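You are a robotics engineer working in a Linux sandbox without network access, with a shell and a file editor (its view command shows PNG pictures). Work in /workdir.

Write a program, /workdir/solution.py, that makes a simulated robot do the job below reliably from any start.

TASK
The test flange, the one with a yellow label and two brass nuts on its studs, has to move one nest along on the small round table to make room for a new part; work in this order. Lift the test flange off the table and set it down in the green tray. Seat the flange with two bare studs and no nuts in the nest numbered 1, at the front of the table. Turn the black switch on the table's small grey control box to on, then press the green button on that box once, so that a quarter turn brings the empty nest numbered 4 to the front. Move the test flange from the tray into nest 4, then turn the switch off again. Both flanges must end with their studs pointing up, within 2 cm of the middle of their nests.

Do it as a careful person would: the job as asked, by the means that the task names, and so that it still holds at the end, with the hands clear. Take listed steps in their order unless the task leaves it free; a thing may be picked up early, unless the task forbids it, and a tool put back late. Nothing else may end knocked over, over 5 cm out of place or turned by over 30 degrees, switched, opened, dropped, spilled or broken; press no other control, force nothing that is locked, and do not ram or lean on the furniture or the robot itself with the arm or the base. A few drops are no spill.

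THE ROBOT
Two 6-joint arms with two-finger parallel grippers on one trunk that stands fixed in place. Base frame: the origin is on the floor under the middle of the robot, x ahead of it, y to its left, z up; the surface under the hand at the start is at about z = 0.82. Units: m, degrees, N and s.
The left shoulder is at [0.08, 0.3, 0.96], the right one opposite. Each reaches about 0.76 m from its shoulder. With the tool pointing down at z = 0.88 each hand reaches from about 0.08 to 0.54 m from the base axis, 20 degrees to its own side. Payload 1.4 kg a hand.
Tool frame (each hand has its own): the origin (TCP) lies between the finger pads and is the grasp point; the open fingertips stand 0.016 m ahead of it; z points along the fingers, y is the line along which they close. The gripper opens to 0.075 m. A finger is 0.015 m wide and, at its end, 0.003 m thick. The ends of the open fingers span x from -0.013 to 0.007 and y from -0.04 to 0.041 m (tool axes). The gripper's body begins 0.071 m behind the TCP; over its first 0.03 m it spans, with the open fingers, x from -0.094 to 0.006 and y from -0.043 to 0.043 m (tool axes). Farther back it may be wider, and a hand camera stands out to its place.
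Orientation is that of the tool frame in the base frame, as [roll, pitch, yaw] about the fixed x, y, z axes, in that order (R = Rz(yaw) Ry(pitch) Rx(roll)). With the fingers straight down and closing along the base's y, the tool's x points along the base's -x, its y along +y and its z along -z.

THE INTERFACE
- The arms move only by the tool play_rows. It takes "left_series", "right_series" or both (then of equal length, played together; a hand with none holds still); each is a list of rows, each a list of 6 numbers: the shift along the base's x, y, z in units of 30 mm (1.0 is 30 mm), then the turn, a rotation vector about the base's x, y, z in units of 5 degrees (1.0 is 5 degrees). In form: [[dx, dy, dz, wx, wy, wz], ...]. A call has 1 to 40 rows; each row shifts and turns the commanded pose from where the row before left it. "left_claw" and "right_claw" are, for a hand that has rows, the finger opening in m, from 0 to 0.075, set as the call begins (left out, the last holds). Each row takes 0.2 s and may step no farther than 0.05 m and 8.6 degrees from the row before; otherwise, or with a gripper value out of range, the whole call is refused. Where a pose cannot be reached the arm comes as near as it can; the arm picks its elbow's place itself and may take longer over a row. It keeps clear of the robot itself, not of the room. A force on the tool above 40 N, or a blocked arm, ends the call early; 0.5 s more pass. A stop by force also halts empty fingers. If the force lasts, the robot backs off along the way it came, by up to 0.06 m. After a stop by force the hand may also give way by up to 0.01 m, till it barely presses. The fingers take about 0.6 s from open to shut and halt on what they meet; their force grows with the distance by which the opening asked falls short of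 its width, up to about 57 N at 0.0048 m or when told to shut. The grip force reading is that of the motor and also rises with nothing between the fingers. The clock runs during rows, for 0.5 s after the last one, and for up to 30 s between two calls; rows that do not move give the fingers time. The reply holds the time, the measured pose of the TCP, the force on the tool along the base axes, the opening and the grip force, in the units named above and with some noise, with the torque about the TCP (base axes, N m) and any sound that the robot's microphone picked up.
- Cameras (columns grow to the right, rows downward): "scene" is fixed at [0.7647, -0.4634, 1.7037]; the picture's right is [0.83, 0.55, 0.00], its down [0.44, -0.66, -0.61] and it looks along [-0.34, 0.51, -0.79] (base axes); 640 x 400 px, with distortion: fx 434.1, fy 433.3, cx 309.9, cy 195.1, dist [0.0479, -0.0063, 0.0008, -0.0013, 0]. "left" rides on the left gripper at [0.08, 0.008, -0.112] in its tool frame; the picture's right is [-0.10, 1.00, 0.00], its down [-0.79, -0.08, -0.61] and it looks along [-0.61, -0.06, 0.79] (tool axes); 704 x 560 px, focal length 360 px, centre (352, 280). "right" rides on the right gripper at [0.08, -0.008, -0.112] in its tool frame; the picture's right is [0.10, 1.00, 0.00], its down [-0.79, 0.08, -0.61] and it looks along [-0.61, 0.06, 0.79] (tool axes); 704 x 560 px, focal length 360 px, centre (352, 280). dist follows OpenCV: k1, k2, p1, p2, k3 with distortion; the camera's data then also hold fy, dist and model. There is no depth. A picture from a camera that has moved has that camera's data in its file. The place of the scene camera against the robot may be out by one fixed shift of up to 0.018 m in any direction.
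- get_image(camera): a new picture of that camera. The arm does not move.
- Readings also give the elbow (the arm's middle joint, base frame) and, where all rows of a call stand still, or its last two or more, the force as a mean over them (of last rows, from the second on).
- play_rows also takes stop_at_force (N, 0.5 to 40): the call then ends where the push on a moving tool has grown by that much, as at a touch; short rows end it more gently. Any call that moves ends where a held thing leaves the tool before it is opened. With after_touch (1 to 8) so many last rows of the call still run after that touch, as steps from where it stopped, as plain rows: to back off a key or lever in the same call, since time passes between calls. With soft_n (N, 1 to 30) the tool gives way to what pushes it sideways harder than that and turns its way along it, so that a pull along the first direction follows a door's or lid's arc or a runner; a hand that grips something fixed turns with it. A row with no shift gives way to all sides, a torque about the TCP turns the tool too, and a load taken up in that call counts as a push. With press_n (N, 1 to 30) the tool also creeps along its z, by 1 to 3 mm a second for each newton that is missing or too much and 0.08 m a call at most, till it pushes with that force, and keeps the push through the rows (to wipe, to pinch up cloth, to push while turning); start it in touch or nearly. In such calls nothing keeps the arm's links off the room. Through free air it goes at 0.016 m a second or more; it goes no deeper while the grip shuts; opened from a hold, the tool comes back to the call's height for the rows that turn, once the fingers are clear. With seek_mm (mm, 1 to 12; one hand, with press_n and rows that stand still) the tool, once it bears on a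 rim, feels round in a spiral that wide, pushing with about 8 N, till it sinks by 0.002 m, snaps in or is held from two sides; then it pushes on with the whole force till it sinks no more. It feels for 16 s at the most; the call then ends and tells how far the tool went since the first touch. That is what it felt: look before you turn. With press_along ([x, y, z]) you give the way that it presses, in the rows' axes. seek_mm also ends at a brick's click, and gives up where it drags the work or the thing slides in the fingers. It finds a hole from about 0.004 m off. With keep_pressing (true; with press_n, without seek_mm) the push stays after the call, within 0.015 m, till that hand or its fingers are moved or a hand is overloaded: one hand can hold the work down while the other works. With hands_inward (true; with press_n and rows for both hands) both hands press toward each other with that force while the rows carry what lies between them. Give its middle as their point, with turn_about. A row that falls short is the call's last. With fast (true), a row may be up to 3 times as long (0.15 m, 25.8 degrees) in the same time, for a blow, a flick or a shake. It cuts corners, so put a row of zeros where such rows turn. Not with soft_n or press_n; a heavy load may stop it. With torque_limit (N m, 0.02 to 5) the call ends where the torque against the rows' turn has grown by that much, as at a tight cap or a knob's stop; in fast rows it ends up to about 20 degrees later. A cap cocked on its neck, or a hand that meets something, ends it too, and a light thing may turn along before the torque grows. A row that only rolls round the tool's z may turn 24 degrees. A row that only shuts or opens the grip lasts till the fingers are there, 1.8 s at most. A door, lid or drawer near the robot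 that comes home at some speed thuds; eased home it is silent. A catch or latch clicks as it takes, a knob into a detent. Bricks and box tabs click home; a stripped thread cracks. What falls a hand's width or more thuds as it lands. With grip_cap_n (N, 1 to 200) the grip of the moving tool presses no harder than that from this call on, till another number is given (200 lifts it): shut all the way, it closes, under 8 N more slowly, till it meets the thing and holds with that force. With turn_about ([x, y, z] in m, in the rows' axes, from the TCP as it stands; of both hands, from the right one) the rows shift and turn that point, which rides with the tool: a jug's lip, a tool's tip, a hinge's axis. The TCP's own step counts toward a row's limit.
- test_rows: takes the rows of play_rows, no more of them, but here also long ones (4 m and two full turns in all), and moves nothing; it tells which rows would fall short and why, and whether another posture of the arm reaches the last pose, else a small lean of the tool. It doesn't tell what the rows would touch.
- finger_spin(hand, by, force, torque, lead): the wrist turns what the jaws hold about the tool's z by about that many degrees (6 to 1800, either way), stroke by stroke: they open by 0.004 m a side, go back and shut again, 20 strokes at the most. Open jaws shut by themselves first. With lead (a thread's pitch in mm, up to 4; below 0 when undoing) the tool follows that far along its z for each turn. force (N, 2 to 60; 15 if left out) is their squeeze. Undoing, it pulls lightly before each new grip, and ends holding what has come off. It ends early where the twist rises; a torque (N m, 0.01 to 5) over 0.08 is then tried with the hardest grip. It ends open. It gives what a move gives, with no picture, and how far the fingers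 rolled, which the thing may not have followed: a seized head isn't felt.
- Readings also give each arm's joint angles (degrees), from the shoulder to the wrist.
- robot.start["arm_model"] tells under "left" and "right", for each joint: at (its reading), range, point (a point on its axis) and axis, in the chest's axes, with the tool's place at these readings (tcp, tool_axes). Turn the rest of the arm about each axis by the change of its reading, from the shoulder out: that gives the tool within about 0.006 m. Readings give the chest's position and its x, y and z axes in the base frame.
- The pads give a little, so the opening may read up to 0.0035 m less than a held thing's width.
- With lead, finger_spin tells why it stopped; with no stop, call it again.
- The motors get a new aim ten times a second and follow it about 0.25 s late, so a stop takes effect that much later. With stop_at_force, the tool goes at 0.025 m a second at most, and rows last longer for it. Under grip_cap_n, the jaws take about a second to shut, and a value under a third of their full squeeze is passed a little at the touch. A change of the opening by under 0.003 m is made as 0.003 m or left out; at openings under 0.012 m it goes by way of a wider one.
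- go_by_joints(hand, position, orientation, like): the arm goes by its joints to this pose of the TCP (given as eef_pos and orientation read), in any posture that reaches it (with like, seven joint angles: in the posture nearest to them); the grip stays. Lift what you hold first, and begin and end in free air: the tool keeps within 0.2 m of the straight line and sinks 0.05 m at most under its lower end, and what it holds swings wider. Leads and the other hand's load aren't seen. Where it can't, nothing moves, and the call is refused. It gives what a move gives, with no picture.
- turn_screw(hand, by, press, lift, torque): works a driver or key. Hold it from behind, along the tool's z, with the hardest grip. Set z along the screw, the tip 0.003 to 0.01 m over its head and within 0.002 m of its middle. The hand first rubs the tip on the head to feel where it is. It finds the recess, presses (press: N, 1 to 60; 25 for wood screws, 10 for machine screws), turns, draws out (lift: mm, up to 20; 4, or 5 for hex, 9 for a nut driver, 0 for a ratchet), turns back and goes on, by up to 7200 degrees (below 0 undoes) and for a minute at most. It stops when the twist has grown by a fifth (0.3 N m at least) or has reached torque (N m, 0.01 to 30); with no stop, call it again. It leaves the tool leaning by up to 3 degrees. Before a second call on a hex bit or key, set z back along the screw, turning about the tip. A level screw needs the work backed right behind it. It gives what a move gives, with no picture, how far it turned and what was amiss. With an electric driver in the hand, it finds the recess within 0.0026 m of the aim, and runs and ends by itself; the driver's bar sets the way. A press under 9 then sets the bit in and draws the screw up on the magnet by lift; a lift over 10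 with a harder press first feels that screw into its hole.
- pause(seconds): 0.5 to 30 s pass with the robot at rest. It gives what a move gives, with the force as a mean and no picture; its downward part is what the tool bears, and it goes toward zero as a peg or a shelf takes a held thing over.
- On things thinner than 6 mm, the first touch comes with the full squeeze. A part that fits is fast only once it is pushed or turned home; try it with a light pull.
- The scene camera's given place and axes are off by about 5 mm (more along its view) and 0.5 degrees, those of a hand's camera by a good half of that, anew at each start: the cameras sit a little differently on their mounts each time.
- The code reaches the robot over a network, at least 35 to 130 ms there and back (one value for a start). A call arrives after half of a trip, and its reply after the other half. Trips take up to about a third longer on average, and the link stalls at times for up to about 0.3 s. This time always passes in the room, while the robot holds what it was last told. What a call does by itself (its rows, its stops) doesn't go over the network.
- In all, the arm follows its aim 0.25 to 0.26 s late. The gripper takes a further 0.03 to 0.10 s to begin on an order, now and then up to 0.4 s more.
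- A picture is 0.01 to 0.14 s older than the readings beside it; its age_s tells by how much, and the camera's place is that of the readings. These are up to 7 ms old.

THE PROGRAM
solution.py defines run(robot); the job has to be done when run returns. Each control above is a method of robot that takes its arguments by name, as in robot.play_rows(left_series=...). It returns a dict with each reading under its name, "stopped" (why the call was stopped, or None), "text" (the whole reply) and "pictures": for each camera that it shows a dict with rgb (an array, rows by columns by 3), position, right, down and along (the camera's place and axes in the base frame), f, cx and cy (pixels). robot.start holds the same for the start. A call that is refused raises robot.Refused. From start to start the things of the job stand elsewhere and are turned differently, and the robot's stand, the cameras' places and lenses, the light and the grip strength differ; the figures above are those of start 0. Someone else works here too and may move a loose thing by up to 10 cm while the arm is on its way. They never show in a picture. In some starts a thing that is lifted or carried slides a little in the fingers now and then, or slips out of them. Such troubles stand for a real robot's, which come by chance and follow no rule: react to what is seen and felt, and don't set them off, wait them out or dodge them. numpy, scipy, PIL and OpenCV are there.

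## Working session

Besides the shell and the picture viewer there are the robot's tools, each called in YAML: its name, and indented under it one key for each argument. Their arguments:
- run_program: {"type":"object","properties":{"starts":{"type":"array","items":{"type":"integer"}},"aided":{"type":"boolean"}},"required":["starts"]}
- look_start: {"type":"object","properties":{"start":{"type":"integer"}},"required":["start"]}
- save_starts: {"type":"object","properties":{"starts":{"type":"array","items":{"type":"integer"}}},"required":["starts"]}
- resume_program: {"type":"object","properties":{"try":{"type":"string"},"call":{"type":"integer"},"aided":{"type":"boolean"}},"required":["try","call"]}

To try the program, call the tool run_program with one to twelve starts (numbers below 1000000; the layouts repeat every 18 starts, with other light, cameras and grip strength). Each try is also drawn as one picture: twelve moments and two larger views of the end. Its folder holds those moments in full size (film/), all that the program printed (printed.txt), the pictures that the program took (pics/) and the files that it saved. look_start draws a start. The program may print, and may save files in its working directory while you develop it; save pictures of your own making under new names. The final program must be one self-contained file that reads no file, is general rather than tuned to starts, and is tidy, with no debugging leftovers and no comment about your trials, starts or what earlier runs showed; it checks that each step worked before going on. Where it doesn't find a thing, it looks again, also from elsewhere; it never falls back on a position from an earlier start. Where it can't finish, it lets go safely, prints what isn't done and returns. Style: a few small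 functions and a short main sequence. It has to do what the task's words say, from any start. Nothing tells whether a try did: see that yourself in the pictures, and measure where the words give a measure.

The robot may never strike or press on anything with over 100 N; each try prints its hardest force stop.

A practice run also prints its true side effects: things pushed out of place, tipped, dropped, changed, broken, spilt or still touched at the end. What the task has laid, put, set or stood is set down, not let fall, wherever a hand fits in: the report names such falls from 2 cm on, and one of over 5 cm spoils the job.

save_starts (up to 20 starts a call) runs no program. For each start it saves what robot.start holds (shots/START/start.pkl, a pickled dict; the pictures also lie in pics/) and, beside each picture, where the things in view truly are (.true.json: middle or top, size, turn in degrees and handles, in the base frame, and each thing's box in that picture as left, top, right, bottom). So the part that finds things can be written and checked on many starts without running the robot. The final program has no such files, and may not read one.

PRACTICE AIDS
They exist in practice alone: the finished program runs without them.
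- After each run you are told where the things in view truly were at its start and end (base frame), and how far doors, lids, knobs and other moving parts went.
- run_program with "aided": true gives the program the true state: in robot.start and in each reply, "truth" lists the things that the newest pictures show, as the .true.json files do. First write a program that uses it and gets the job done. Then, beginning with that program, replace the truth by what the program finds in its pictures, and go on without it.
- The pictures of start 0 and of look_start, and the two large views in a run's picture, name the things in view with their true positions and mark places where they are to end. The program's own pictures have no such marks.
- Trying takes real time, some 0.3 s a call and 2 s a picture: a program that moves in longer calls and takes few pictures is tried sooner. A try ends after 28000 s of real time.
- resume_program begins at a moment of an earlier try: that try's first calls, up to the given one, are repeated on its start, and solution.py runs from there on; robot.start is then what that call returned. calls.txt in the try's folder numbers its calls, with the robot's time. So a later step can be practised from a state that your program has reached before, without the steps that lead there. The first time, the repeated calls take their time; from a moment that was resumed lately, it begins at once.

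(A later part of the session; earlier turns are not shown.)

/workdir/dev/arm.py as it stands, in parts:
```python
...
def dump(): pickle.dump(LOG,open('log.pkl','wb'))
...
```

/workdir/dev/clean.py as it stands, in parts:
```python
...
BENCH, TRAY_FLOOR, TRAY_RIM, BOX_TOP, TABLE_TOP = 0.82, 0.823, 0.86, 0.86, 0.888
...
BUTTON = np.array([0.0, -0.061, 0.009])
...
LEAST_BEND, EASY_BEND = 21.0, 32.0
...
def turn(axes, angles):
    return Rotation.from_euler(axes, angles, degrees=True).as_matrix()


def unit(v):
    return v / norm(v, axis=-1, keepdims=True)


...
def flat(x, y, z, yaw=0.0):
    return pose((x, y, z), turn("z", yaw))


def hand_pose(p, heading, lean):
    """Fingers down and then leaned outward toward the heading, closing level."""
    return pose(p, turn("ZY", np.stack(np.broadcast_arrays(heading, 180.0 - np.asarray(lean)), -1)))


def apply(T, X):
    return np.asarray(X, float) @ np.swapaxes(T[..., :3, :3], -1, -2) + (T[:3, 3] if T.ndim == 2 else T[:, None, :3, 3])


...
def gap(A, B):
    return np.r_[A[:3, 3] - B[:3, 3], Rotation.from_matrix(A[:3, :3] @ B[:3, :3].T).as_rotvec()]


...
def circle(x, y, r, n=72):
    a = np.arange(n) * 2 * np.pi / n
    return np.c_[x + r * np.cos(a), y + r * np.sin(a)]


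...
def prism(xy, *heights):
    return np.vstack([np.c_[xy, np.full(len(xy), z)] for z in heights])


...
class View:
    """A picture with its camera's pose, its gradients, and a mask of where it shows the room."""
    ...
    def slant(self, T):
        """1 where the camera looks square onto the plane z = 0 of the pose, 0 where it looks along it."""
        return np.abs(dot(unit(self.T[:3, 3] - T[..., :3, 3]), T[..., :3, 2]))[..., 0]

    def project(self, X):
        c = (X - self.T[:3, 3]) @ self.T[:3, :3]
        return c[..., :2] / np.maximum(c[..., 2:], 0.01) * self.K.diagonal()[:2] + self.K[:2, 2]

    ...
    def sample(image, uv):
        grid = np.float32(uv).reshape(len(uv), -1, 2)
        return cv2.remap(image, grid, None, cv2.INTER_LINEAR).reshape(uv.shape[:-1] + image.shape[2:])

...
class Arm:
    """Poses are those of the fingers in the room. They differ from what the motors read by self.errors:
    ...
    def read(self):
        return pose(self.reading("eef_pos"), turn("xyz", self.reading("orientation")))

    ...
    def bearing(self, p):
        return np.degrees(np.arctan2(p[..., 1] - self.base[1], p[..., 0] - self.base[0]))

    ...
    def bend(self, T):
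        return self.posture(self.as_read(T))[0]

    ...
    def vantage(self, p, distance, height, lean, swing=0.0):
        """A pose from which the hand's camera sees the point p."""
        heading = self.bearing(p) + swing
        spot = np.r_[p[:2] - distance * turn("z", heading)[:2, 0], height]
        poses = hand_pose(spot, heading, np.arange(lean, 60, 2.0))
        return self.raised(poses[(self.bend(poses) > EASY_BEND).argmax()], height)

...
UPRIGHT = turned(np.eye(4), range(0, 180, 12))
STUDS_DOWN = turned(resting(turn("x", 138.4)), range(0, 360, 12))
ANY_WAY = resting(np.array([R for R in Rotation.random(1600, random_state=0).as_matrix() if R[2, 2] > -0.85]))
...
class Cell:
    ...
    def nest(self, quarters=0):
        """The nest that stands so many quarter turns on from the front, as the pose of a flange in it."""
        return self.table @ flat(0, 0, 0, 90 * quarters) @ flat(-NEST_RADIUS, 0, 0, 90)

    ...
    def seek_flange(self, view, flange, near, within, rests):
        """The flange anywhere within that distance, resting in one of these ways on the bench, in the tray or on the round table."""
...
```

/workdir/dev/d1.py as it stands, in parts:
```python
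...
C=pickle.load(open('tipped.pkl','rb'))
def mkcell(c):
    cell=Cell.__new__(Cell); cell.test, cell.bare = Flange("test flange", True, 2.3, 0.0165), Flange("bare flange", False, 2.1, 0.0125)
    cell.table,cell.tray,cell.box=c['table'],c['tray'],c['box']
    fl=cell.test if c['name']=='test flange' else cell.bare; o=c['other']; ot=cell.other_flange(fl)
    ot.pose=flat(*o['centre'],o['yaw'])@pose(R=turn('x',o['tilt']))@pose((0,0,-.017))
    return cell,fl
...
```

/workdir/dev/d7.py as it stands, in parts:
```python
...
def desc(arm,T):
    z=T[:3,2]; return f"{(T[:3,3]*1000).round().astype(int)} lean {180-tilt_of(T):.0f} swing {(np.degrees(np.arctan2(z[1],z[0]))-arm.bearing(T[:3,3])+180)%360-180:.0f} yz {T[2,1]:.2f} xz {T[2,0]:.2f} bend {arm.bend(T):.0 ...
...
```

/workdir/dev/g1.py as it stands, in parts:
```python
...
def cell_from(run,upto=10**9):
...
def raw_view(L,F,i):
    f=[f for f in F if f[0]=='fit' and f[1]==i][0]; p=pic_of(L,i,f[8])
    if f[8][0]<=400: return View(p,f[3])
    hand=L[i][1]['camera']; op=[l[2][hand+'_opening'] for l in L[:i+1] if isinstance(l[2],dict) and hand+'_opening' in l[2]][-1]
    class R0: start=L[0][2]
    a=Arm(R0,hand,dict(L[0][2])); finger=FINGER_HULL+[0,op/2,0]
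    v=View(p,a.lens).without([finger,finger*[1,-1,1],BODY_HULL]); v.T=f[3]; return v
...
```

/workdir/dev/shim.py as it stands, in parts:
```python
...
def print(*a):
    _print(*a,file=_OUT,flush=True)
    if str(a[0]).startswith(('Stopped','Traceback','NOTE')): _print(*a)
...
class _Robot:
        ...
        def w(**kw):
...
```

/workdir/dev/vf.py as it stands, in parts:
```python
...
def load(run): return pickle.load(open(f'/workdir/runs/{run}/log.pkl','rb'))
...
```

```bash
cd /workdir/dev; cat > g3.py <<'E'
exec(open('/workdir/dev/g1.py').read().split("def job")[0])
exec(open('/workdir/dev/d1.py').read().split("cv2.setNumThreads(1)")[1].split("def job")[0])
def mkview(v):
    cam,p,T,free,_=v; w=View(p,T)
    if free is not None: w.free=np.unpackbits(free)[:w.free.size].reshape(w.free.shape)
    return w
def greenness(view,T):
    uv=view.project(apply(T,prism(np.vstack([circle(0,0,.03,24),circle(.037,0,.004,4),circle(-.037,0,.004,4)]),0.003)))
    c=view.sample(view.colour,uv)[view.sample(view.free,uv)>0]
    return (c[:,1]-np.maximum(c[:,0],c[:,2])>0.15).mean() if len(c) else 0
def jobs():
    J=[('t',i,j) for i,c in enumerate(C) for j in range(len(c['views'])) if j in (1,2,3,4)and (i+j)%2==0]
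    for s in (54,55,56,57):
        run=f'013_start{s}'; L,F=load(run)
        J+=[('r',run,i,n) for i,n in sorted({(f[1],f[2]) for f in F if f[0]=='fit' and f[2] in('test','bare') and abs(f[6][0]-.042)<1e-6 and f[1]>12 and 'find_again' in L[f[1]][3]})]
    return J
def job(a):
    if a[0]=='t':
        c=C[a[1]]; cell,fl=mkcell(c); v=mkview(c['views'][a[2]]); tr=c['views'][a[2]][4]
    else:
        cell,L,F=cell_from(a[1],a[2]); v=raw_view(L,F,a[2]); fl=cell.test if a[3]=='test' else cell.bare; tr=fl.truth
    ct=np.array(tr['centre']); near=flat(*(ct[:2]+np.random.default_rng(a[2]).uniform(-.05,.05,2)),BENCH); out=[]
    for rests,within in ((UPRIGHT,.2),(STUDS_DOWN,.2),(ANY_WAY,.08)):
        out.append([(f.pose,f.support,f.shown,norm(apply(f.pose,[0,0,.017])-ct),greenness(v,f.pose),float(v.slant(f.pose))) for f in cell.seek_flange(v,fl,near,within,rests) if f.shown>.4])
    return a,tr,out
if __name__=='__main__':
    J=jobs(); print(len(J),flush=True); R=Pool().map(job,J,1); pickle.dump(R,open('g3.pkl','wb'))
E
nohup python3 g3.py > g3.out 2>&1 &
sleep 20; cat g3.out
```

```text
95
```

```bash
cd /workdir/dev; cat st.py; for s in $(seq 58 69); do f=../runs/014_start$s/log.txt; echo "$s picks $(grep -c 'take_stud<pick_up' $f) wide_table $(grep -c 'table_model.*span=40' $f) views $(grep -c 'picture.*views<' $f) press $(grep -c 'press_button<index_table.*to=' $f) early $(grep -c EARLY $f) minq_table $(grep 'table_model.*span=12' $f | sed 's/.*q=\[//; s/[] ].*//' | sort -n | head -1) flange $(grep -E '(test|bare)@.*span=15' $f | sed 's/.*q=\[//; s/[] ].*//' | sort -n | head -3 | tr '\n' ' ') hang $(grep -E '(test|bare)@.*span=18' $f | sed 's/.*q=\[//; s/[] ].*//' | tr '\n' ' ')"; done; awk '{ if (length($0)>135) print FILENAME": "FNR": "length($0) }' s[1-5]_*.py
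```

```text
import sys,pickle,collections,numpy as np,re
R=collections.defaultdict(list)
for d in sys.argv[1:]:
    L,F=pickle.load(open(d+'/log.pkl','rb'))
    for f in F:
        if f[0]=='fit':
            _,idx,name,camT,free,guess,span,fits,shape=f
            who=L[idx][3].split('<'); R[(name,L[idx][1].get('camera')=='scene',round(span[0]*1000),'<'.join(who[:2] if who[0]=='look_for' else who[:1]))].append((fits[0][1],d[-7:].lstrip('_'),idx))
    T=open(d+'/log.txt').read()
    R[('ring',0,0,'')]+=[(float(x),d[-7:],0) for x in re.findall(r'ring \[([0-9.]+)',T)]
    print(d[-7:],'picks',T.count('move<pick_up<transfer'),'nut',len(re.findall(r'take_stud.*op=1[2-9]',T)),'switch',re.findall(r'switch angle (\S+)',T),'press',len(re.findall(r' press_button<',T)),'early',T.count('EARLY'),'watch',T.count('hanging<seat_in_nest<transfer\n'))
for k,v in sorted(R.items()):
    v.sort(); print(k,len(v),'median %.2f'%v[len(v)//2][0],'max %.2f'%v[-1][0],' '.join(f'{q:.2f}({s[5:]}#{i})' for q,s,i in v[:4]))
58 picks 3 wide_table 0 views 2 press 2 early 1 minq_table 0.56 flange 0.26 0.38 0.39  hang 0.69 0.67 
59 picks 3 wide_table 0 views 0 press 2 early 0 minq_table 0.51 flange 0.27 0.46 0.47  hang 0.53 0.51 
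60 picks 4 wide_table 0 views 4 press 2 early 1 minq_table 0.58 flange 0. 0.25 0.5  hang 0.58 0.65 
61 picks 3 wide_table 0 views 0 press 2 early 0 minq_table 0.61 flange 0.27 0.5 0.57  hang 0.6 0.71 
62 picks 3 wide_table 0 views 0 press 2 early 0 minq_table 0.62 flange 0.11 0.27 0.54  hang 0.67 0.7 
63 picks 3 wide_table 0 views 0 press 2 early 0 minq_table 0.55 flange 0.25 0.46 0.58  hang 0.53 0.63 
64 picks 3 wide_table 0 views 0 press 2 early 0 minq_table 0.56 flange 0.28 0.51 0.53  hang 0.56 0.61 
65 picks 7 wide_table 0 views 0 press 2 early 0 minq_table 0.51 flange 0.28 0.52 0.62  hang 0.53 0.64 
66 picks 5 wide_table 0 views 2 press 2 early 1 minq_table 0.44 flange 0. 0.24 0.47  hang 0.48 0.54 0.57 
67 picks 3 wide_table 0 views 0 press 2 early 0 minq_table 0.46 flange 0.24 0.52 0.52  hang 0.45 0.48 0.61 
68 picks 3 wide_table 0 views 1 press 2 early 0 minq_table 0.42 flange 0.25 0.42 0.55  hang 0.57 0.5 
69 picks 3 wide_table 0 views 0 press 2 early 0 minq_table 0.54 flange 0.3 0.64 0.67  hang 0.6 0.66 
s2_vis.py: 28: 137
s2_vis.py: 105: 136
s4_cell.py: 74: 153
s4_cell.py: 117: 145
s4_cell.py: 157: 168
s4_cell.py: 212: 137
s4_cell.py: 228: 158
s4_cell.py: 229: 164
s4_cell.py: 271: 143
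s4_cell.py: 285: 138
```

```bash
cd /workdir/dev; python3 st.py ../runs/014_start*; grep -B6 -A6 "EARLY" ../runs/014_start58/log.txt | cut -c1-260; grep -n "take_stud" ../runs/014_start65/log.txt | cut -c1-200
```

```text
start58 picks 0 nut 0 switch ['45.0', '-45.0', '-45.0', '45.0'] press 1 early 1 watch 2
start59 picks 0 nut 0 switch ['45.0', '-45.0', '-45.0', '45.0'] press 1 early 0 watch 2
start60 picks 0 nut 0 switch ['45.0', '-45.0', '-45.0', '45.0'] press 1 early 1 watch 2
start61 picks 0 nut 0 switch ['45.0', '-45.0', '-45.0', '45.0'] press 1 early 0 watch 2
start62 picks 0 nut 0 switch ['45.0', '-45.0', '-45.0', '45.0'] press 1 early 0 watch 2
start63 picks 0 nut 0 switch ['45.0', '-45.0', '-45.0', '45.0'] press 1 early 0 watch 2
start64 picks 0 nut 0 switch ['45.0', '-45.0', '-45.0', '45.0'] press 1 early 0 watch 2
start65 picks 0 nut 1 switch ['45.0', '-45.0', '-45.0', '45.0'] press 1 early 0 watch 2
start66 picks 0 nut 0 switch ['45.0', '-45.0', '-45.0', '45.0'] press 1 early 1 watch 3
start67 picks 0 nut 0 switch ['45.0', '-45.0', '-45.0', '45.0'] press 1 early 0 watch 3
start68 picks 0 nut 0 switch ['45.0', '-42.0', '-42.0', '45.0'] press 1 early 0 watch 2
start69 picks 0 nut 0 switch ['45.0', '-45.0', '-45.0', '45.0'] press 1 early 0 watch 2
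('bare', False, 15, 'has_turned') 12 median 0.27 max 0.30 0.24(66#127) 0.24(67#85) 0.25(68#82) 0.25(60#121)
('bare', False, 15, 'look_for<pick_up') 15 median 0.74 max 0.78 0.11(62#34) 0.63(66#80) 0.66(68#35) 0.69(59#34)
('bare', False, 15, 'look_for<transfer') 14 median 0.75 max 0.78 0.00(60#45) 0.63(66#76) 0.69(66#101) 0.70(59#56)
('bare', False, 15, 'views') 1 median 0.69 max 0.69 0.69(58#131)
('bare', False, 18, 'hanging') 14 median 0.56 max 0.69 0.45(67#45) 0.48(66#64) 0.48(67#48) 0.53(65#52)
('bare', False, 42, 'look_for<pick_up') 3 median 0.34 max 0.69 0.25(62#34) 0.34(62#34) 0.69(62#34)
('bare', False, 42, 'look_for<transfer') 4 median 0.33 max 0.44 0.19(60#45) 0.24(60#45) 0.33(60#45) 0.44(60#45)
('bare', False, 42, 'views') 14 median 0.41 max 0.86 0.24(60#54) 0.26(60#73) 0.29(60#48) 0.33(60#48)
('bare', True, 15, 'check_flanges') 12 median 0.55 max 0.69 0.39(58#123) 0.46(59#124) 0.47(66#174) 0.50(60#163)
('bare', True, 42, 'find_table') 24 median 0.51 max 0.70 0.20(60#3) 0.20(58#3) 0.21(63#3) 0.21(65#3)
('box_model', False, 25, 'hover_at_box') 36 median 0.85 max 0.92 0.71(66#158) 0.73(59#112) 0.76(68#116) 0.78(60#102)
('box_model', False, 25, 'look_at_switch') 48 median 0.85 max 0.90 0.71(66#117) 0.72(59#60) 0.74(59#122) 0.75(66#155)
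('box_model', True, 250, 'find_table') 12 median 0.63 max 0.73 0.55(67#3) 0.58(66#3) 0.59(59#3) 0.59(60#3)
('ring', 0, 0, '') 12 median 0.71 max 0.82 0.58(66#0) 0.63(63#0) 0.66(68#0) 0.68(67#0)
('table_model', False, 12, 'hanging') 26 median 0.61 max 0.67 0.52(67#48) 0.53(67#45) 0.53(68#44) 0.55(66#64)
('table_model', False, 12, 'has_turned') 12 median 0.65 max 0.71 0.55(67#85) 0.60(58#81) 0.60(64#80) 0.61(68#82)
('table_model', False, 12, 'look_for<pick_up') 14 median 0.57 max 0.64 0.42(68#13) 0.44(66#80) 0.47(67#13) 0.48(66#33)
('table_model', False, 12, 'look_for<transfer') 25 median 0.57 max 0.65 0.46(67#110) 0.48(68#55) 0.50(66#151) 0.50(68#109)
('table_model', False, 55, 'sight_table') 24 median 0.61 max 0.68 0.54(59#9) 0.55(67#6) 0.56(68#9) 0.56(64#6)
('table_model', True, 250, 'find_table') 12 median 0.71 max 0.79 0.45(60#3) 0.67(59#3) 0.67(58#3) 0.68(67#3)
('test', False, 15, 'look_for<pick_up') 25 median 0.68 max 0.75 0.56(66#131) 0.58(67#13) 0.60(64#84) 0.61(67#89)
('test', False, 15, 'look_for<transfer') 25 median 0.70 max 0.76 0.00(66#24) 0.60(66#50) 0.61(67#32) 0.61(64#30)
('test', False, 15, 'views') 2 median 0.68 max 0.68 0.67(68#131) 0.68(58#126)
('test', False, 18, 'hanging') 12 median 0.64 max 0.71 0.50(68#95) 0.51(59#95) 0.57(66#140) 0.61(64#93)
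('test', False, 42, 'look_for<transfer') 4 median 0.26 max 0.35 0.18(66#24) 0.24(66#24) 0.26(66#24) 0.35(66#24)
('test', False, 42, 'sight_table') 24 median 0.43 max 0.68 0.15(62#6) 0.15(65#6) 0.16(64#6) 0.17(68#6)
('test', False, 42, 'views') 8 median 0.29 max 0.54 0.20(66#30) 0.20(66#27) 0.26(66#27) 0.28(66#27)
('test', True, 15, 'check_flanges') 12 median 0.52 max 0.64 0.38(58#123) 0.42(68#128) 0.46(63#126) 0.47(59#124)
('tray_model', False, 15, 'look_for<pick_up') 12 median 0.87 max 0.94 0.64(68#86) 0.69(69#91) 0.71(66#131) 0.76(67#89)
('tray_model', False, 15, 'look_for<transfer') 12 median 0.87 max 0.92 0.63(66#50) 0.70(69#36) 0.78(67#32) 0.80(64#30)
('tray_model', False, 15, 'set_in_tray') 14 median 0.80 max 0.92 0.58(61#21) 0.60(60#22) 0.62(64#21) 0.67(62#21)
('tray_model', True, 70, 'find_table') 12 median 0.86 max 0.94 0.64(61#3) 0.68(69#3) 0.72(62#3) 0.82(58#3)
#124 l t=215 move<travel<views to=[ 525   74 1068] h=-26 l=38 err=[-0.8  4.6  5.9] [-0.4 -0.6  0.7] op=75.0   
#126 picture left views<find<check_flanges
     test@126 span=15 [629.   20.4 885.9] yaw 88.8 tilt 0.8 n=1 moved=[-4. -1. -2.] q=[0.68 0.68 0.68] shown=1.00
     bare@123 span=15 [763.  -96.7 886.5] yaw 179.3 tilt 0.3 n=1 moved=[ 1.  9. -1.] q=[0.39 0.39 0.38] shown=1.00
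#127 l t=221 move<travel<park to=[ 330  330 1020] h=-0 l=25 err=[2.9 0.8 0.8] [ 0.1 -0.2  0.1] op=75.0   
#129 go_by_joints recover<move<travel None
#129 r t=224 move<travel<views to=[ 448 -240 1065] h=8 l=19 err=[ 1.5  0.3 -2.8] [0.  0.5 0. ] op=75.0 EARLY  
#131 picture right views<find<check_flanges
     bare@131 span=15 [ 756.5 -103.2  888.7] yaw -179.4 tilt 1.4 n=1 moved=[-6.  2.  1.] q=[0.69 0.68 0.68] shown=1.00
#132 r t=228 move<travel<park to=[ 330 -330 1020] h=-0 l=25 err=[-0.7  0.2 -0.1] [-0.   0.2 -0.1] op=75.0   
35:#22 l t=42 fingers<take_stud<pick_up to=[657 -16 918] h=-24 l=58 err=[-1.4  0.6 -1.5] [0.5 0.7 0.1] op=15.7   
36:#23 l t=43 fingers<take_stud<pick_up to=[657 -16 918] h=-24 l=58 err=[-1.4  0.3 -0. ] [0.3 0.4 0. ] op=39.8   
37:#24 l t=44 settle<take_stud<pick_up to=[657 -16 921] h=-24 l=58 err=[-0.1  0.7 -1.3] [ 0.2  0.3 -0. ] op=39.8   
38:#25 l t=45 settle<take_stud<pick_up to=[657 -16 921] h=-24 l=58 err=[-0.3 -0.4 -0.7] [ 0.1  0.2 -0. ] op=39.8   
39:#26 l t=47 fingers<take_stud<pick_up to=[657 -16 921] h=-24 l=58 err=[-0.1  0.  -0.5] [0.2 0.1 0. ] op=8.3   
61:#47 r t=79 fingers<take_stud<pick_up to=[ 506 -162  845] h=15 l=53 err=[-0.3 -0.8 -0.1] [ 0.2  0.1 -0.6] op=8.5   
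120:#96 l t=161 fingers<take_stud<pick_up to=[386 246 857] h=-24 l=57 err=[-1.  -0.3  0.4] [0.  0.3 0.3] op=8.5   
```

```bash
cd /workdir/dev; python3 - <<'E'
import pickle,numpy as np
L,F=pickle.load(open('/workdir/runs/014_start58/log.pkl','rb'))
print(np.round(L[128][1]['right_series'],2)); print(L[128][2]['text']); print(L[129][1])
E
cat g3.out
```

```text
[[ 0.    0.    0.    0.    0.    0.  ]
 [ 0.82  0.49  0.11 -0.03  0.23  0.24]
 [ 0.82  0.49  0.11 -0.03  0.23  0.24]
 [ 0.82  0.49  0.11 -0.03  0.23  0.24]
 [ 0.82  0.49  0.11 -0.03  0.23  0.24]
 [ 0.82  0.49  0.11 -0.03  0.23  0.24]
 [ 0.82  0.49  0.11 -0.03  0.23  0.24]
 [ 0.82  0.49  0.11 -0.03  0.23  0.24]
 [ 0.82  0.49  0.11 -0.03  0.23  0.24]
 [ 0.82  0.49  0.11 -0.03  0.23  0.24]
 [ 0.82  0.49  0.11 -0.03  0.23  0.24]
 [ 0.82  0.49  0.11 -0.03  0.23  0.24]
 [ 0.82  0.49  0.11 -0.03  0.23  0.24]
 [ 0.82  0.49  0.11 -0.03  0.23  0.24]
 [ 0.    0.    0.    0.    0.    0.  ]]
time_s: 223.2
left_eef_pos: [0.3362, 0.3324, 1.0205]
left_orientation: [-178.8, 28.7, -176.5]
left_ft_force: [3.1, 0.1, 1.5]
left_wrist_torque: [0.04, -0.03, 0.06]
left_opening: 0.075
left_finger_force: 0.1
left_joint angles: [-8.1, -14.9, 0.0, 110.1, 56.2, 86.6, -4.0]
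left_elbow: [0.013, 0.2929, 1.215]
right_eef_pos: [0.4949, -0.2339, 1.0441]
right_orientation: [179.6, 17.9, -170.6]
right_ft_force: [-1.6, -0.5, 0.4]
right_wrist_torque: [0.02, -0.03, 0.06]
right_opening: 0.075
right_finger_force: 0.0
right_joint angles: [8.5, 39.4, 0.0, 35.4, 87.4, 89.3, -0.9]
right_elbow: [0.2452, -0.2719, 1.1638]
right hand out of reach, approached as far as the arm can: row 8 (row 8: joint 4 at its end (1 is at the shoulder); short by 0.015 m and 1.0 degrees)
right joints allow a turn about the tool's z of: [120.0, -120.0]
chest position: [-0.0001, -0.0, 0.9598]
chest axes: [[1.0, 0.0, 0.0], [0.0, 1.0, 0.0], [0.0, 0.0, 1.0]]
{'hand': 'right', 'position': [np.float64(0.45316901162649653), np.float64(-0.24005213510321127), np.float64(1.0591226507104325)], 'orientation': [np.float64(179.60009922391504), np.float64(17.89986594179726), np.float64(-170.59997202127613)], 'like': [8.5, 39.4, 0.0, 35.4, 87.4, 89.3, -0.9]}
95
```

```bash
cd /workdir/dev; cat > g4.py <<'E'
exec(open('/workdir/dev/g2.py').read().split("def face2")[0])
def vnew(self, p, distance, height, lean, swing=0.0):
    heading = self.bearing(p) + swing
    back, leans = np.array(list(product(distance + np.arange(0, 0.25, 0.01), np.arange(lean, 60, 2.0)))).T
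    poses = hand_pose(prism(p[:2] - np.outer(back, turn("z", heading)[:2, 0]), height), heading, leans)
    return poses[(self.bend(poses) > EASY_BEND).argmax()]
for s in (58,59,61,65,69):
    run=f'014_start{s}'; L,F=load(run); cell=Cell.__new__(Cell); fit=[f for f in F if f[0]=='fit']
    cell.table=[f for f in fit if f[2]=='table_model' and abs(f[6][0]-.012)<1e-6][0][5]; cell.box=[f for f in fit if f[2]=='box_model'][0][7][0][0]
    class R0: start=L[0][2]
    cell.arms=[Arm(R0,h,dict(L[0][2])) for h in('left','right')]
    for a in cell.arms:
        a.errors=[f for f in F if f[0]=='play' and f[2]==a.hand][-1][5]; sg=np.sign(a.base[1])
        U=[('sight',cell.table[:3,3],d,h,30,0) for d,h in ((0.34, 1.02), (0.30, 1.05), (0.38, 1.0),(.27,1.04))]
        U+=[('watch',cell.nest()[:3,3],d,1.0,30,-sg*w) for d in(.16,.2,.28) for w in(20,32,47)]
        U+=[(f'view{k}',cell.nest(k)[:3,3],d,1.068,10,w) for k in(0,1) for d,w in ((0.12, 0), (0.12, 35), (0.12, -35), (0.04, 0))]
        if sg<0: U+=[('switch',apply(cell.box,BUTTON/3),d,BOX_TOP+.1,30,w) for d,w in ((0.05, 0), (0.09, 15), (0.09, -15))]
        for n,*u in U:
            A,B=a.vantage(*u),vnew(a,*u)
            if norm(gap(A,B))>1e-6: print(s,a.hand,n,u[1:],'|',desc(a,A),'|',desc(a,B))
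E
python3 g4.py | cut -c1-210
```

```text
58 left watch [0.28, 1.0, 30, np.float64(-47.0)] | [ 503  290 1000] lean 30 swing -72 yz 0.00 xz -0.50 bend 38 | [ 551  289 1000] lean 30 swing -72 yz 0.00 xz -0.50 bend 0
58 left view1 [0.12, 1.068, 10, 0] | [ 658  -45 1068] lean 10 swing 0 yz 0.00 xz -0.17 bend 0 | [ 598  -10 1068] lean 58 swing 0 yz 0.00 xz -0.85 bend 34
58 left view1 [0.04, 1.068, 10, 0] | [ 728  -85 1068] lean 10 swing 0 yz 0.00 xz -0.17 bend 0 | [ 598  -10 1068] lean 58 swing 0 yz 0.00 xz -0.85 bend 34
58 right watch [0.16, 1.0, 30, np.float64(47.0)] | [ 515 -159 1000] lean 30 swing 59 yz 0.00 xz -0.50 bend 26 | [ 595 -134 1000] lean 30 swing 59 yz 0.00 xz -0.50 bend 0
58 right watch [0.2, 1.0, 30, np.float64(47.0)] | [ 513 -190 1000] lean 30 swing 63 yz 0.00 xz -0.50 bend 30 | [ 586 -173 1000] lean 30 swing 63 yz 0.00 xz -0.50 bend 0
58 right watch [0.28, 1.0, 30, np.float64(47.0)] | [ 495 -257 1000] lean 30 swing 71 yz 0.00 xz -0.50 bend 41 | [ 567 -250 1000] lean 30 swing 71 yz 0.00 xz -0.50 bend 0
58 right view0 [0.12, 1.068, 10, 35] | [ 581  -86 1068] lean 10 swing 42 yz 0.00 xz -0.17 bend 0 | [ 573 -104 1068] lean 58 swing 43 yz 0.00 xz -0.85 bend 32
58 right view0 [0.12, 1.068, 10, -35] | [ 514   34 1068] lean 10 swing -42 yz 0.00 xz -0.17 bend 0 | [ 494   36 1068] lean 58 swing -43 yz 0.00 xz -0.85 bend 33
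58 right view0 [0.04, 1.068, 10, 0] | [ 598    2 1068] lean 10 swing 0 yz -0.00 xz -0.17 bend 0 | [ 581   -8 1068] lean 58 swing 0 yz 0.00 xz -0.85 bend 38
58 right view1 [0.12, 1.068, 10, 0] | [ 647 -137 1068] lean 10 swing 0 yz 0.00 xz -0.17 bend 0 | [ 637 -140 1068] lean 58 swing 0 yz -0.00 xz -0.85 bend 37
58 right view1 [0.12, 1.068, 10, 35] | [ 686 -198 1068] lean 10 swing 41 yz 0.00 xz -0.17 bend 0 | [ 565 -344 1068] lean 58 swing 56 yz 0.00 xz -0.85 bend 33
58 right view1 [0.12, 1.068, 10, -35] | [ 649  -65 1068] lean 10 swing -41 yz 0.00 xz -0.17 bend 0 | [ 479   -5 1068] lean 58 swing -55 yz 0.00 xz -0.85 bend 32
58 right view1 [0.04, 1.068, 10, 0] | [ 724 -116 1068] lean 10 swing 0 yz 0.00 xz -0.17 bend 0 | [ 637 -140 1068] lean 58 swing 0 yz -0.00 xz -0.85 bend 37
59 left watch [0.2, 1.0, 30, np.float64(-47.0)] | [ 523  224 1000] lean 30 swing -62 yz -0.00 xz -0.50 bend 29 | [ 618  209 1000] lean 30 swing -62 yz -0.00 xz -0.50 bend 0
59 left watch [0.28, 1.0, 30, np.float64(-47.0)] | [ 499  287 1000] lean 30 swing -70 yz -0.00 xz -0.50 bend 41 | [ 592  285 1000] lean 30 swing -70 yz -0.00 xz -0.50 bend 0
59 left view0 [0.12, 1.068, 10, 35] | [ 564   -3 1068] lean 10 swing 42 yz 0.00 xz -0.17 bend 0 | [ 495  -16 1068] lean 58 swing 47 yz -0.00 xz -0.85 bend 33
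59 left view0 [0.12, 1.068, 10, -35] | [ 621  123 1068] lean 10 swing -42 yz 0.00 xz -0.17 bend 0 | [ 585  183 1068] lean 58 swing -47 yz 0.00 xz -0.85 bend 33
59 left view0 [0.04, 1.068, 10, 0] | [ 646   36 1068] lean 10 swing 0 yz 0.00 xz -0.17 bend 0 | [ 609   52 1068] lean 58 swing 0 yz 0.00 xz -0.85 bend 34
59 left view1 [0.12, 1.068, 10, 0] | [ 704  -52 1068] lean 10 swing 0 yz 0.00 xz -0.17 bend 0 | [ 589   10 1068] lean 58 swing 0 yz 0.00 xz -0.85 bend 33
59 left view1 [0.04, 1.068, 10, 0] | [ 774  -90 1068] lean 10 swing 0 yz 0.00 xz -0.17 bend 0 | [ 589   10 1068] lean 58 swing 0 yz 0.00 xz -0.85 bend 33
59 right watch [0.2, 1.0, 30, np.float64(47.0)] | [ 531 -195 1000] lean 30 swing 62 yz 0.00 xz -0.50 bend 22 | [ 627 -173 1000] lean 30 swing 62 yz 0.00 xz -0.50 bend 0
59 right watch [0.28, 1.0, 30, np.float64(47.0)] | [ 516 -258 1000] lean 30 swing 69 yz 0.00 xz -0.50 bend 33 | [ 606 -250 1000] lean 30 swing 69 yz 0.00 xz -0.50 bend 0
59 right view0 [0.12, 1.068, 10, 35] | [ 626  -87 1068] lean 10 swing 42 yz 0.00 xz -0.17 bend 0 | [ 584 -166 1068] lean 58 swing 48 yz 0.00 xz -0.85 bend 32
59 right view0 [0.12, 1.068, 10, -35] | [ 563   36 1068] lean 10 swing -42 yz -0.00 xz -0.17 bend 0 | [ 474   48 1068] lean 58 swing -48 yz -0.00 xz -0.85 bend 34
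59 right view0 [0.04, 1.068, 10, 0] | [ 646    1 1068] lean 10 swing 0 yz 0.00 xz -0.17 bend 0 | [ 602  -22 1068] lean 58 swing 0 yz 0.00 xz -0.85 bend 35
59 right view1 [0.12, 1.068, 10, 0] | [ 692 -139 1068] lean 10 swing 0 yz 0.00 xz -0.17 bend 0 | [ 654 -149 1068] lean 58 swing 0 yz 0.00 xz -0.85 bend 33
59 right view1 [0.04, 1.068, 10, 0] | [ 770 -119 1068] lean 10 swing 0 yz 0.00 xz -0.17 bend 0 | [ 654 -149 1068] lean 58 swing 0 yz 0.00 xz -0.85 bend 33
61 left view1 [0.12, 1.068, 10, 0] | [ 608  -36 1068] lean 10 swing 0 yz 0.00 xz -0.17 bend 0 | [ 574  -16 1068] lean 58 swing 0 yz 0.00 xz -0.85 bend 36
61 left view1 [0.04, 1.068, 10, 0] | [ 676  -78 1068] lean 10 swing 0 yz 0.00 xz -0.17 bend 0 | [ 574  -16 1068] lean 58 swing 0 yz 0.00 xz -0.85 bend 36
61 right view1 [0.12, 1.068, 10, 35] | [ 637 -194 1068] lean 10 swing 42 yz 0.00 xz -0.17 bend 0 | [ 600 -241 1068] lean 58 swing 46 yz 0.00 xz -0.85 bend 33
61 right view1 [0.12, 1.068, 10, -35] | [ 596  -62 1068] lean 10 swing -42 yz 0.00 xz -0.17 bend 0 | [ 539  -44 1068] lean 58 swing -46 yz 0.00 xz -0.85 bend 34
61 right view1 [0.04, 1.068, 10, 0] | [ 672 -111 1068] lean 10 swing 0 yz 0.00 xz -0.17 bend 0 | [ 644 -120 1068] lean 58 swing 0 yz 0.00 xz -0.85 bend 33
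65 left view0 [0.12, 1.068, 10, 35] | [ 567  -45 1068] lean 10 swing 41 yz 0.00 xz -0.17 bend 0 | [ 458  -59 1068] lean 58 swing 49 yz 0.00 xz -0.85 bend 34
65 left view0 [0.12, 1.068, 10, -35] | [ 631   77 1068] lean 10 swing -41 yz 0.00 xz -0.17 bend 0 | [ 581  175 1068] lean 58 swing -49 yz -0.00 xz -0.85 bend 34
65 left view0 [0.04, 1.068, 10, 0] | [ 650  -11 1068] lean 10 swing 0 yz 0.00 xz -0.17 bend 0 | [ 597   17 1068] lean 58 swing 0 yz 0.00 xz -0.85 bend 38
65 left view1 [0.12, 1.068, 10, 0] | [ 710  -97 1068] lean 10 swing 0 yz 0.00 xz -0.17 bend 0 | [ 582  -18 1068] lean 58 swing 0 yz 0.00 xz -0.85 bend 36
65 left view1 [0.04, 1.068, 10, 0] | [ 778 -138 1068] lean 10 swing 0 yz 0.00 xz -0.17 bend 0 | [ 582  -18 1068] lean 58 swing 0 yz 0.00 xz -0.85 bend 36
65 right watch [0.28, 1.0, 30, np.float64(47.0)] | [ 493 -295 1000] lean 30 swing 70 yz 0.00 xz -0.50 bend 44 | [ 592 -294 1000] lean 30 swing 70 yz 0.00 xz -0.50 bend 0
65 right view0 [0.12, 1.068, 10, 35] | [ 623 -132 1068] lean 10 swing 42 yz 0.00 xz -0.17 bend 0 | [ 586 -192 1068] lean 58 swing 47 yz -0.00 xz -0.85 bend 34
65 right view0 [0.12, 1.068, 10, -35] | [ 568   -6 1068] lean 10 swing -42 yz 0.00 xz -0.17 bend 0 | [ 519    4 1068] lean 58 swing -45 yz 0.00 xz -0.85 bend 33
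65 right view0 [0.04, 1.068, 10, 0] | [ 649  -46 1068] lean 10 swing 0 yz 0.00 xz -0.17 bend 0 | [ 622  -58 1068] lean 58 swing 0 yz 0.00 xz -0.85 bend 34
65 right view1 [0.12, 1.068, 10, 0] | [ 695 -181 1068] lean 10 swing 0 yz 0.00 xz -0.17 bend 0 | [ 655 -189 1068] lean 58 swing 0 yz 0.00 xz -0.85 bend 37
65 right view1 [0.04, 1.068, 10, 0] | [ 773 -166 1068] lean 10 swing 0 yz 0.00 xz -0.17 bend 0 | [ 655 -189 1068] lean 58 swing 0 yz 0.00 xz -0.85 bend 37
69 left watch [0.16, 1.0, 30, np.float64(-47.0)] | [ 516  158 1000] lean 30 swing -59 yz -0.00 xz -0.50 bend 24 | [ 594  133 1000] lean 30 swing -59 yz -0.00 xz -0.50 bend 0
69 left watch [0.2, 1.0, 30, np.float64(-47.0)] | [ 514  189 1000] lean 30 swing -63 yz -0.00 xz -0.50 bend 28 | [ 584  172 1000] lean 30 swing -63 yz -0.00 xz -0.50 bend 0
69 left watch [0.28, 1.0, 30, np.float64(-47.0)] | [ 497  257 1000] lean 30 swing -71 yz -0.00 xz -0.50 bend 39 | [ 565  250 1000] lean 30 swing -71 yz -0.00 xz -0.50 bend 0
69 left view0 [0.12, 1.068, 10, 35] | [ 512  -34 1068] lean 10 swing 42 yz 0.00 xz -0.17 bend 0 | [ 492  -36 1068] lean 58 swing 43 yz 0.00 xz -0.85 bend 32
69 left view0 [0.12, 1.068, 10, -35] | [ 579   86 1068] lean 10 swing -42 yz 0.00 xz -0.17 bend 0 | [ 566  113 1068] lean 58 swing -44 yz -0.00 xz -0.85 bend 35
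69 left view0 [0.04, 1.068, 10, 0] | [ 596   -2 1068] lean 10 swing 0 yz -0.00 xz -0.17 bend 0 | [ 579    7 1068] lean 58 swing 0 yz -0.00 xz -0.85 bend 37
69 left view1 [0.12, 1.068, 10, 0] | [ 658  -85 1068] lean 10 swing 0 yz -0.00 xz -0.17 bend 0 | [ 566  -25 1068] lean 58 swing 0 yz 0.00 xz -0.85 bend 33
69 left view1 [0.04, 1.068, 10, 0] | [ 726 -128 1068] lean 10 swing 0 yz -0.00 xz -0.17 bend 0 | [ 566  -25 1068] lean 58 swing 0 yz 0.00 xz -0.85 bend 33
69 right view1 [0.12, 1.068, 10, 35] | [ 678 -238 1068] lean 10 swing 41 yz 0.00 xz -0.17 bend 0 | [ 596 -326 1068] lean 58 swing 50 yz 0.00 xz -0.85 bend 33
69 right view1 [0.12, 1.068, 10, -35] | [ 649 -103 1068] lean 10 swing -41 yz 0.00 xz -0.17 bend 0 | [ 538  -57 1068] lean 58 swing -50 yz 0.00 xz -0.85 bend 33
69 right view1 [0.04, 1.068, 10, 0] | [ 720 -158 1068] lean 10 swing 0 yz 0.00 xz -0.17 bend 0 | [ 662 -171 1068] lean 58 swing 0 yz 0.00 xz -0.85 bend 35
```

```bash
cd /workdir/dev; cat > g4.py <<'E'
exec(open('/workdir/dev/g2.py').read().split("def face2")[0])
def vnew(self, p, distance, height, lean, swing=0.0):
    heading = self.bearing(p) + swing
    spot = np.r_[p[:2] - distance * turn("z", heading)[:2, 0], height]
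    back, leans = np.array(list(product(np.arange(0, 0.25, 0.01), np.arange(lean, 60, 2.0)))).T
    poses = hand_pose(spot + np.outer(back, unit((self.base - spot) * [1, 1, 0])), heading, leans)
    return poses[(self.bend(poses) > EASY_BEND).argmax()]
def pix(a,T,p):
    c=apply(inv(T@a.lens),p); return f"px {(c[:2]/c[2]*360).round()} d {norm(c):.2f} el {np.degrees(np.arcsin(((T@a.lens)[2,3]-p[2])/norm(c))):.0f}"
for s in (59,61):
    run=f'014_start{s}'; L,F=load(run); cell=Cell.__new__(Cell); fit=[f for f in F if f[0]=='fit']
    cell.table=[f for f in fit if f[2]=='table_model' and abs(f[6][0]-.012)<1e-6][0][5]; cell.box=[f for f in fit if f[2]=='box_model'][0][7][0][0]
    class R0: start=L[0][2]
    cell.arms=[Arm(R0,h,dict(L[0][2])) for h in('left','right')]
    for a in cell.arms:
        a.errors=[f for f in F if f[0]=='play' and f[2]==a.hand][-1][5]; sg=np.sign(a.base[1])
        U=[('watch',cell.nest()[:3,3],d,1.0,30,-sg*w) for d in(.16,.2) for w in(47,)]
        U+=[(f'view{k}',cell.nest(k)[:3,3],d,1.0,10,w) for k in(0,1) for d,w in ((0.12, 0), (0.12, 35), (0.12, -35), (0.04, 0))]
        U+=[(f'bench{x}',np.array([x,sg*y,BENCH]),d,1.0,10,w) for x,y in((.3,.1),(.35,.23)) for d,w in ((0.12, 0), (0.12, 35), (0.12, -35), (0.04, 0))]
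        for n,*u in U:
            B=vnew(a,*u)
            print(s,a.hand[0],n,u[1],u[4],'|',desc(a,B),pix(a,B,u[0]))
E
python3 g4.py | cut -c1-210
```

```text
59 l watch 0.16 -47.0 | [ 582  182 1000] lean 56 swing -59 yz 0.00 xz -0.83 bend 33 px [  47. -150.] d 0.34 el 18
59 l watch 0.2 -47.0 | [ 578  215 1000] lean 58 swing -62 yz 0.00 xz -0.85 bend 34 px [  37. -147.] d 0.37 el 16
59 l view0 0.12 0 | [ 573   69 1000] lean 42 swing 0 yz 0.00 xz -0.67 bend 36 px [  -1. -121.] d 0.29 el 29
59 l view0 0.12 35 | [ 564   -3 1000] lean 58 swing 42 yz -0.00 xz -0.85 bend 36 px [  -8. -186.] d 0.28 el 22
59 l view0 0.12 -35 | [ 621  123 1000] lean 58 swing -42 yz 0.00 xz -0.85 bend 36 px [  -8. -186.] d 0.28 el 22
59 l view0 0.04 0 | [ 646   36 1000] lean 58 swing 0 yz 0.00 xz -0.85 bend 32 px [ -21. -258.] d 0.21 el 30
59 l view1 0.12 0 | [ 616   -4 1000] lean 56 swing 0 yz -0.00 xz -0.83 bend 33 px [   1. -134.] d 0.37 el 17
59 l view1 0.12 35 | [ 548  -28 1000] lean 56 swing 40 yz 0.00 xz -0.83 bend 33 px [-100. -115.] d 0.42 el 15
59 l view1 0.12 -35 | [ 600   66 1000] lean 56 swing -40 yz 0.00 xz -0.83 bend 33 px [ 107. -135.] d 0.41 el 15
59 l view1 0.04 0 | [ 616   -4 1000] lean 56 swing 0 yz -0.00 xz -0.83 bend 33 px [   1. -134.] d 0.37 el 17
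59 l bench0.3 0.12 0 | [ 208  177 1000] lean 10 swing 0 yz 0.00 xz -0.17 bend 99 px [  6. -59.] d 0.35 el 52
59 l bench0.3 0.12 35 | [ 180  110 1000] lean 10 swing 53 yz -0.00 xz -0.17 bend 94 px [  6. -59.] d 0.35 el 52
59 l bench0.3 0.12 -35 | [ 269  216 1000] lean 10 swing -53 yz 0.00 xz -0.17 bend 94 px [  6. -59.] d 0.35 el 52
59 l bench0.3 0.04 0 | [ 269  126 1000] lean 10 swing 0 yz 0.00 xz -0.17 bend 84 px [  -2. -138.] d 0.31 el 63
59 l bench0.35 0.12 0 | [ 233  258 1000] lean 10 swing 0 yz 0.00 xz -0.17 bend 101 px [  6. -59.] d 0.35 el 52
59 l bench0.35 0.12 35 | [ 238  186 1000] lean 10 swing 54 yz -0.00 xz -0.17 bend 97 px [  6. -59.] d 0.35 el 52
59 l bench0.35 0.12 -35 | [ 271  320 1000] lean 10 swing -54 yz 0.00 xz -0.17 bend 97 px [  6. -59.] d 0.35 el 52
59 l bench0.35 0.04 0 | [ 311  239 1000] lean 10 swing 0 yz 0.00 xz -0.17 bend 87 px [  -2. -138.] d 0.31 el 63
59 r watch 0.16 47.0 | [ 581 -151 1000] lean 56 swing 58 yz 0.00 xz -0.83 bend 32 px [ -61. -150.] d 0.35 el 18
59 r watch 0.2 47.0 | [ 579 -184 1000] lean 58 swing 62 yz 0.00 xz -0.85 bend 34 px [ -50. -147.] d 0.38 el 16
59 r view0 0.12 0 | [ 575  -35 1000] lean 44 swing 0 yz 0.00 xz -0.69 bend 37 px [  -4. -130.] d 0.29 el 28
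59 r view0 0.12 35 | [ 617  -90 1000] lean 58 swing 42 yz 0.00 xz -0.85 bend 36 px [  -8. -184.] d 0.29 el 21
59 r view0 0.12 -35 | [ 555   30 1000] lean 58 swing -42 yz -0.00 xz -0.85 bend 37 px [  10. -182.] d 0.29 el 21
59 r view0 0.04 0 | [ 637   -3 1000] lean 58 swing 0 yz 0.00 xz -0.85 bend 33 px [  10. -246.] d 0.22 el 29
59 r view1 0.12 0 | [ 683 -142 1000] lean 58 swing 0 yz 0.00 xz -0.85 bend 37 px [   1. -181.] d 0.29 el 21
59 r view1 0.12 35 | [ 651 -212 1000] lean 58 swing 41 yz 0.00 xz -0.85 bend 35 px [ -64. -164.] d 0.34 el 18
59 r view1 0.12 -35 | [ 621  -95 1000] lean 58 swing -41 yz 0.00 xz -0.85 bend 36 px [  58. -151.] d 0.34 el 18
59 r view1 0.04 0 | [ 683 -142 1000] lean 58 swing 0 yz 0.00 xz -0.85 bend 37 px [   1. -181.] d 0.29 el 21
59 r bench0.3 0.12 0 | [ 208 -177 1000] lean 10 swing 0 yz -0.00 xz -0.17 bend 102 px [-11. -60.] d 0.35 el 52
59 r bench0.3 0.12 35 | [ 269 -216 1000] lean 10 swing 53 yz 0.00 xz -0.17 bend 96 px [-11. -60.] d 0.35 el 52
59 r bench0.3 0.12 -35 | [ 180 -110 1000] lean 10 swing -53 yz 0.00 xz -0.17 bend 96 px [-11. -60.] d 0.35 el 52
59 r bench0.3 0.04 0 | [ 269 -126 1000] lean 10 swing 0 yz -0.00 xz -0.17 bend 87 px [  -3. -139.] d 0.31 el 63
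59 r bench0.35 0.12 0 | [ 233 -258 1000] lean 10 swing 0 yz 0.00 xz -0.17 bend 104 px [-11. -60.] d 0.35 el 52
59 r bench0.35 0.12 35 | [ 271 -320 1000] lean 10 swing 54 yz 0.00 xz -0.17 bend 98 px [-11. -60.] d 0.35 el 52
59 r bench0.35 0.12 -35 | [ 238 -186 1000] lean 10 swing -54 yz 0.00 xz -0.17 bend 99 px [-11. -60.] d 0.35 el 52
59 r bench0.35 0.04 0 | [ 311 -239 1000] lean 10 swing 0 yz 0.00 xz -0.17 bend 90 px [  -3. -139.] d 0.31 el 63
61 l watch 0.16 -47.0 | [ 539  183 1000] lean 42 swing -61 yz 0.00 xz -0.67 bend 34 px [  7. -97.] d 0.32 el 25
61 l watch 0.2 -47.0 | [ 529  221 1000] lean 38 swing -65 yz -0.00 xz -0.62 bend 34 px [ 10. -62.] d 0.36 el 24
61 l view0 0.12 0 | [ 476   84 1000] lean 22 swing 0 yz -0.00 xz -0.37 bend 37 px [ 10. -47.] d 0.30 el 38
61 l view0 0.12 35 | [ 463   13 1000] lean 32 swing 43 yz 0.00 xz -0.53 bend 33 px [  7. -83.] d 0.29 el 33
61 l view0 0.12 -35 | [ 527  135 1000] lean 32 swing -43 yz 0.00 xz -0.53 bend 34 px [  7. -83.] d 0.29 el 33
61 l view0 0.04 0 | [ 547   47 1000] lean 38 swing 0 yz 0.00 xz -0.62 bend 35 px [  -4. -180.] d 0.23 el 41
61 l view1 0.12 0 | [ 608  -36 1000] lean 58 swing 0 yz 0.00 xz -0.85 bend 35 px [  -2. -185.] d 0.27 el 22
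61 l view1 0.12 35 | [ 535  -64 1000] lean 58 swing 41 yz 0.00 xz -0.85 bend 32 px [ -53. -153.] d 0.33 el 18
61 l view1 0.12 -35 | [ 600   41 1000] lean 58 swing -41 yz 0.00 xz -0.85 bend 33 px [  58. -165.] d 0.33 el 18
61 l view1 0.04 0 | [ 608  -36 1000] lean 58 swing 0 yz 0.00 xz -0.85 bend 35 px [  -2. -185.] d 0.27 el 22
61 l bench0.3 0.12 0 | [ 208  177 1000] lean 10 swing 0 yz 0.00 xz -0.17 bend 100 px [ 11. -57.] d 0.35 el 51
61 l bench0.3 0.12 35 | [ 180  110 1000] lean 10 swing 53 yz 0.00 xz -0.17 bend 95 px [ 11. -57.] d 0.35 el 51
61 l bench0.3 0.12 -35 | [ 268  216 1000] lean 10 swing -53 yz 0.00 xz -0.17 bend 95 px [ 11. -57.] d 0.35 el 51
61 l bench0.3 0.04 0 | [ 269  126 1000] lean 10 swing 0 yz 0.00 xz -0.17 bend 85 px [   3. -136.] d 0.31 el 63
61 l bench0.35 0.12 0 | [ 233  258 1000] lean 10 swing 0 yz 0.00 xz -0.17 bend 102 px [ 11. -57.] d 0.35 el 51
61 l bench0.35 0.12 35 | [ 238  186 1000] lean 10 swing 54 yz -0.00 xz -0.17 bend 97 px [ 11. -57.] d 0.35 el 51
61 l bench0.35 0.12 -35 | [ 271  320 1000] lean 10 swing -54 yz -0.00 xz -0.17 bend 98 px [ 11. -57.] d 0.35 el 51
61 l bench0.35 0.04 0 | [ 311  239 1000] lean 10 swing 0 yz 0.00 xz -0.17 bend 88 px [   3. -136.] d 0.31 el 63
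61 r watch 0.16 47.0 | [ 552 -129 1000] lean 52 swing 60 yz 0.00 xz -0.79 bend 33 px [   0. -137.] d 0.32 el 21
61 r watch 0.2 47.0 | [ 545 -168 1000] lean 50 swing 64 yz -0.00 xz -0.77 bend 33 px [  -3. -112.] d 0.36 el 20
61 r view0 0.12 0 | [ 481  -35 1000] lean 28 swing 0 yz 0.00 xz -0.47 bend 38 px [ -5. -69.] d 0.30 el 35
61 r view0 0.12 35 | [ 536  -82 1000] lean 40 swing 43 yz 0.00 xz -0.64 bend 35 px [  -1. -112.] d 0.30 el 30
61 r view0 0.12 -35 | [ 462   34 1000] lean 40 swing -43 yz -0.00 xz -0.64 bend 36 px [  -1. -112.] d 0.30 el 30
61 r view0 0.04 0 | [ 548    7 1000] lean 44 swing 0 yz 0.00 xz -0.69 bend 37 px [  11. -198.] d 0.23 el 37
61 r view1 0.12 0 | [ 596 -135 1000] lean 40 swing 0 yz 0.00 xz -0.64 bend 35 px [  -1. -112.] d 0.30 el 30
61 r view1 0.12 35 | [ 637 -194 1000] lean 56 swing 42 yz -0.00 xz -0.83 bend 35 px [   5. -174.] d 0.28 el 22
61 r view1 0.12 -35 | [ 596  -62 1000] lean 56 swing -42 yz 0.00 xz -0.83 bend 36 px [   5. -174.] d 0.28 el 22
61 r view1 0.04 0 | [ 672 -111 1000] lean 56 swing 0 yz 0.00 xz -0.83 bend 32 px [  16. -243.] d 0.21 el 31
61 r bench0.3 0.12 0 | [ 208 -177 1000] lean 10 swing 0 yz 0.00 xz -0.17 bend 101 px [ -8. -58.] d 0.36 el 52
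61 r bench0.3 0.12 35 | [ 269 -216 1000] lean 10 swing 53 yz 0.00 xz -0.17 bend 95 px [ -8. -58.] d 0.36 el 52
61 r bench0.3 0.12 -35 | [ 180 -110 1000] lean 10 swing -53 yz -0.00 xz -0.17 bend 96 px [ -8. -58.] d 0.36 el 52
61 r bench0.3 0.04 0 | [ 269 -126 1000] lean 10 swing 0 yz 0.00 xz -0.17 bend 86 px [   0. -136.] d 0.31 el 63
61 r bench0.35 0.12 0 | [ 233 -258 1000] lean 10 swing 0 yz 0.00 xz -0.17 bend 103 px [ -8. -58.] d 0.36 el 52
61 r bench0.35 0.12 35 | [ 271 -320 1000] lean 10 swing 54 yz 0.00 xz -0.17 bend 98 px [ -8. -58.] d 0.36 el 52
61 r bench0.35 0.12 -35 | [ 238 -186 1000] lean 10 swing -54 yz -0.00 xz -0.17 bend 98 px [ -8. -58.] d 0.36 el 52
61 r bench0.35 0.04 0 | [ 311 -239 1000] lean 10 swing 0 yz 0.00 xz -0.17 bend 89 px [   0. -136.] d 0.31 el 63
```

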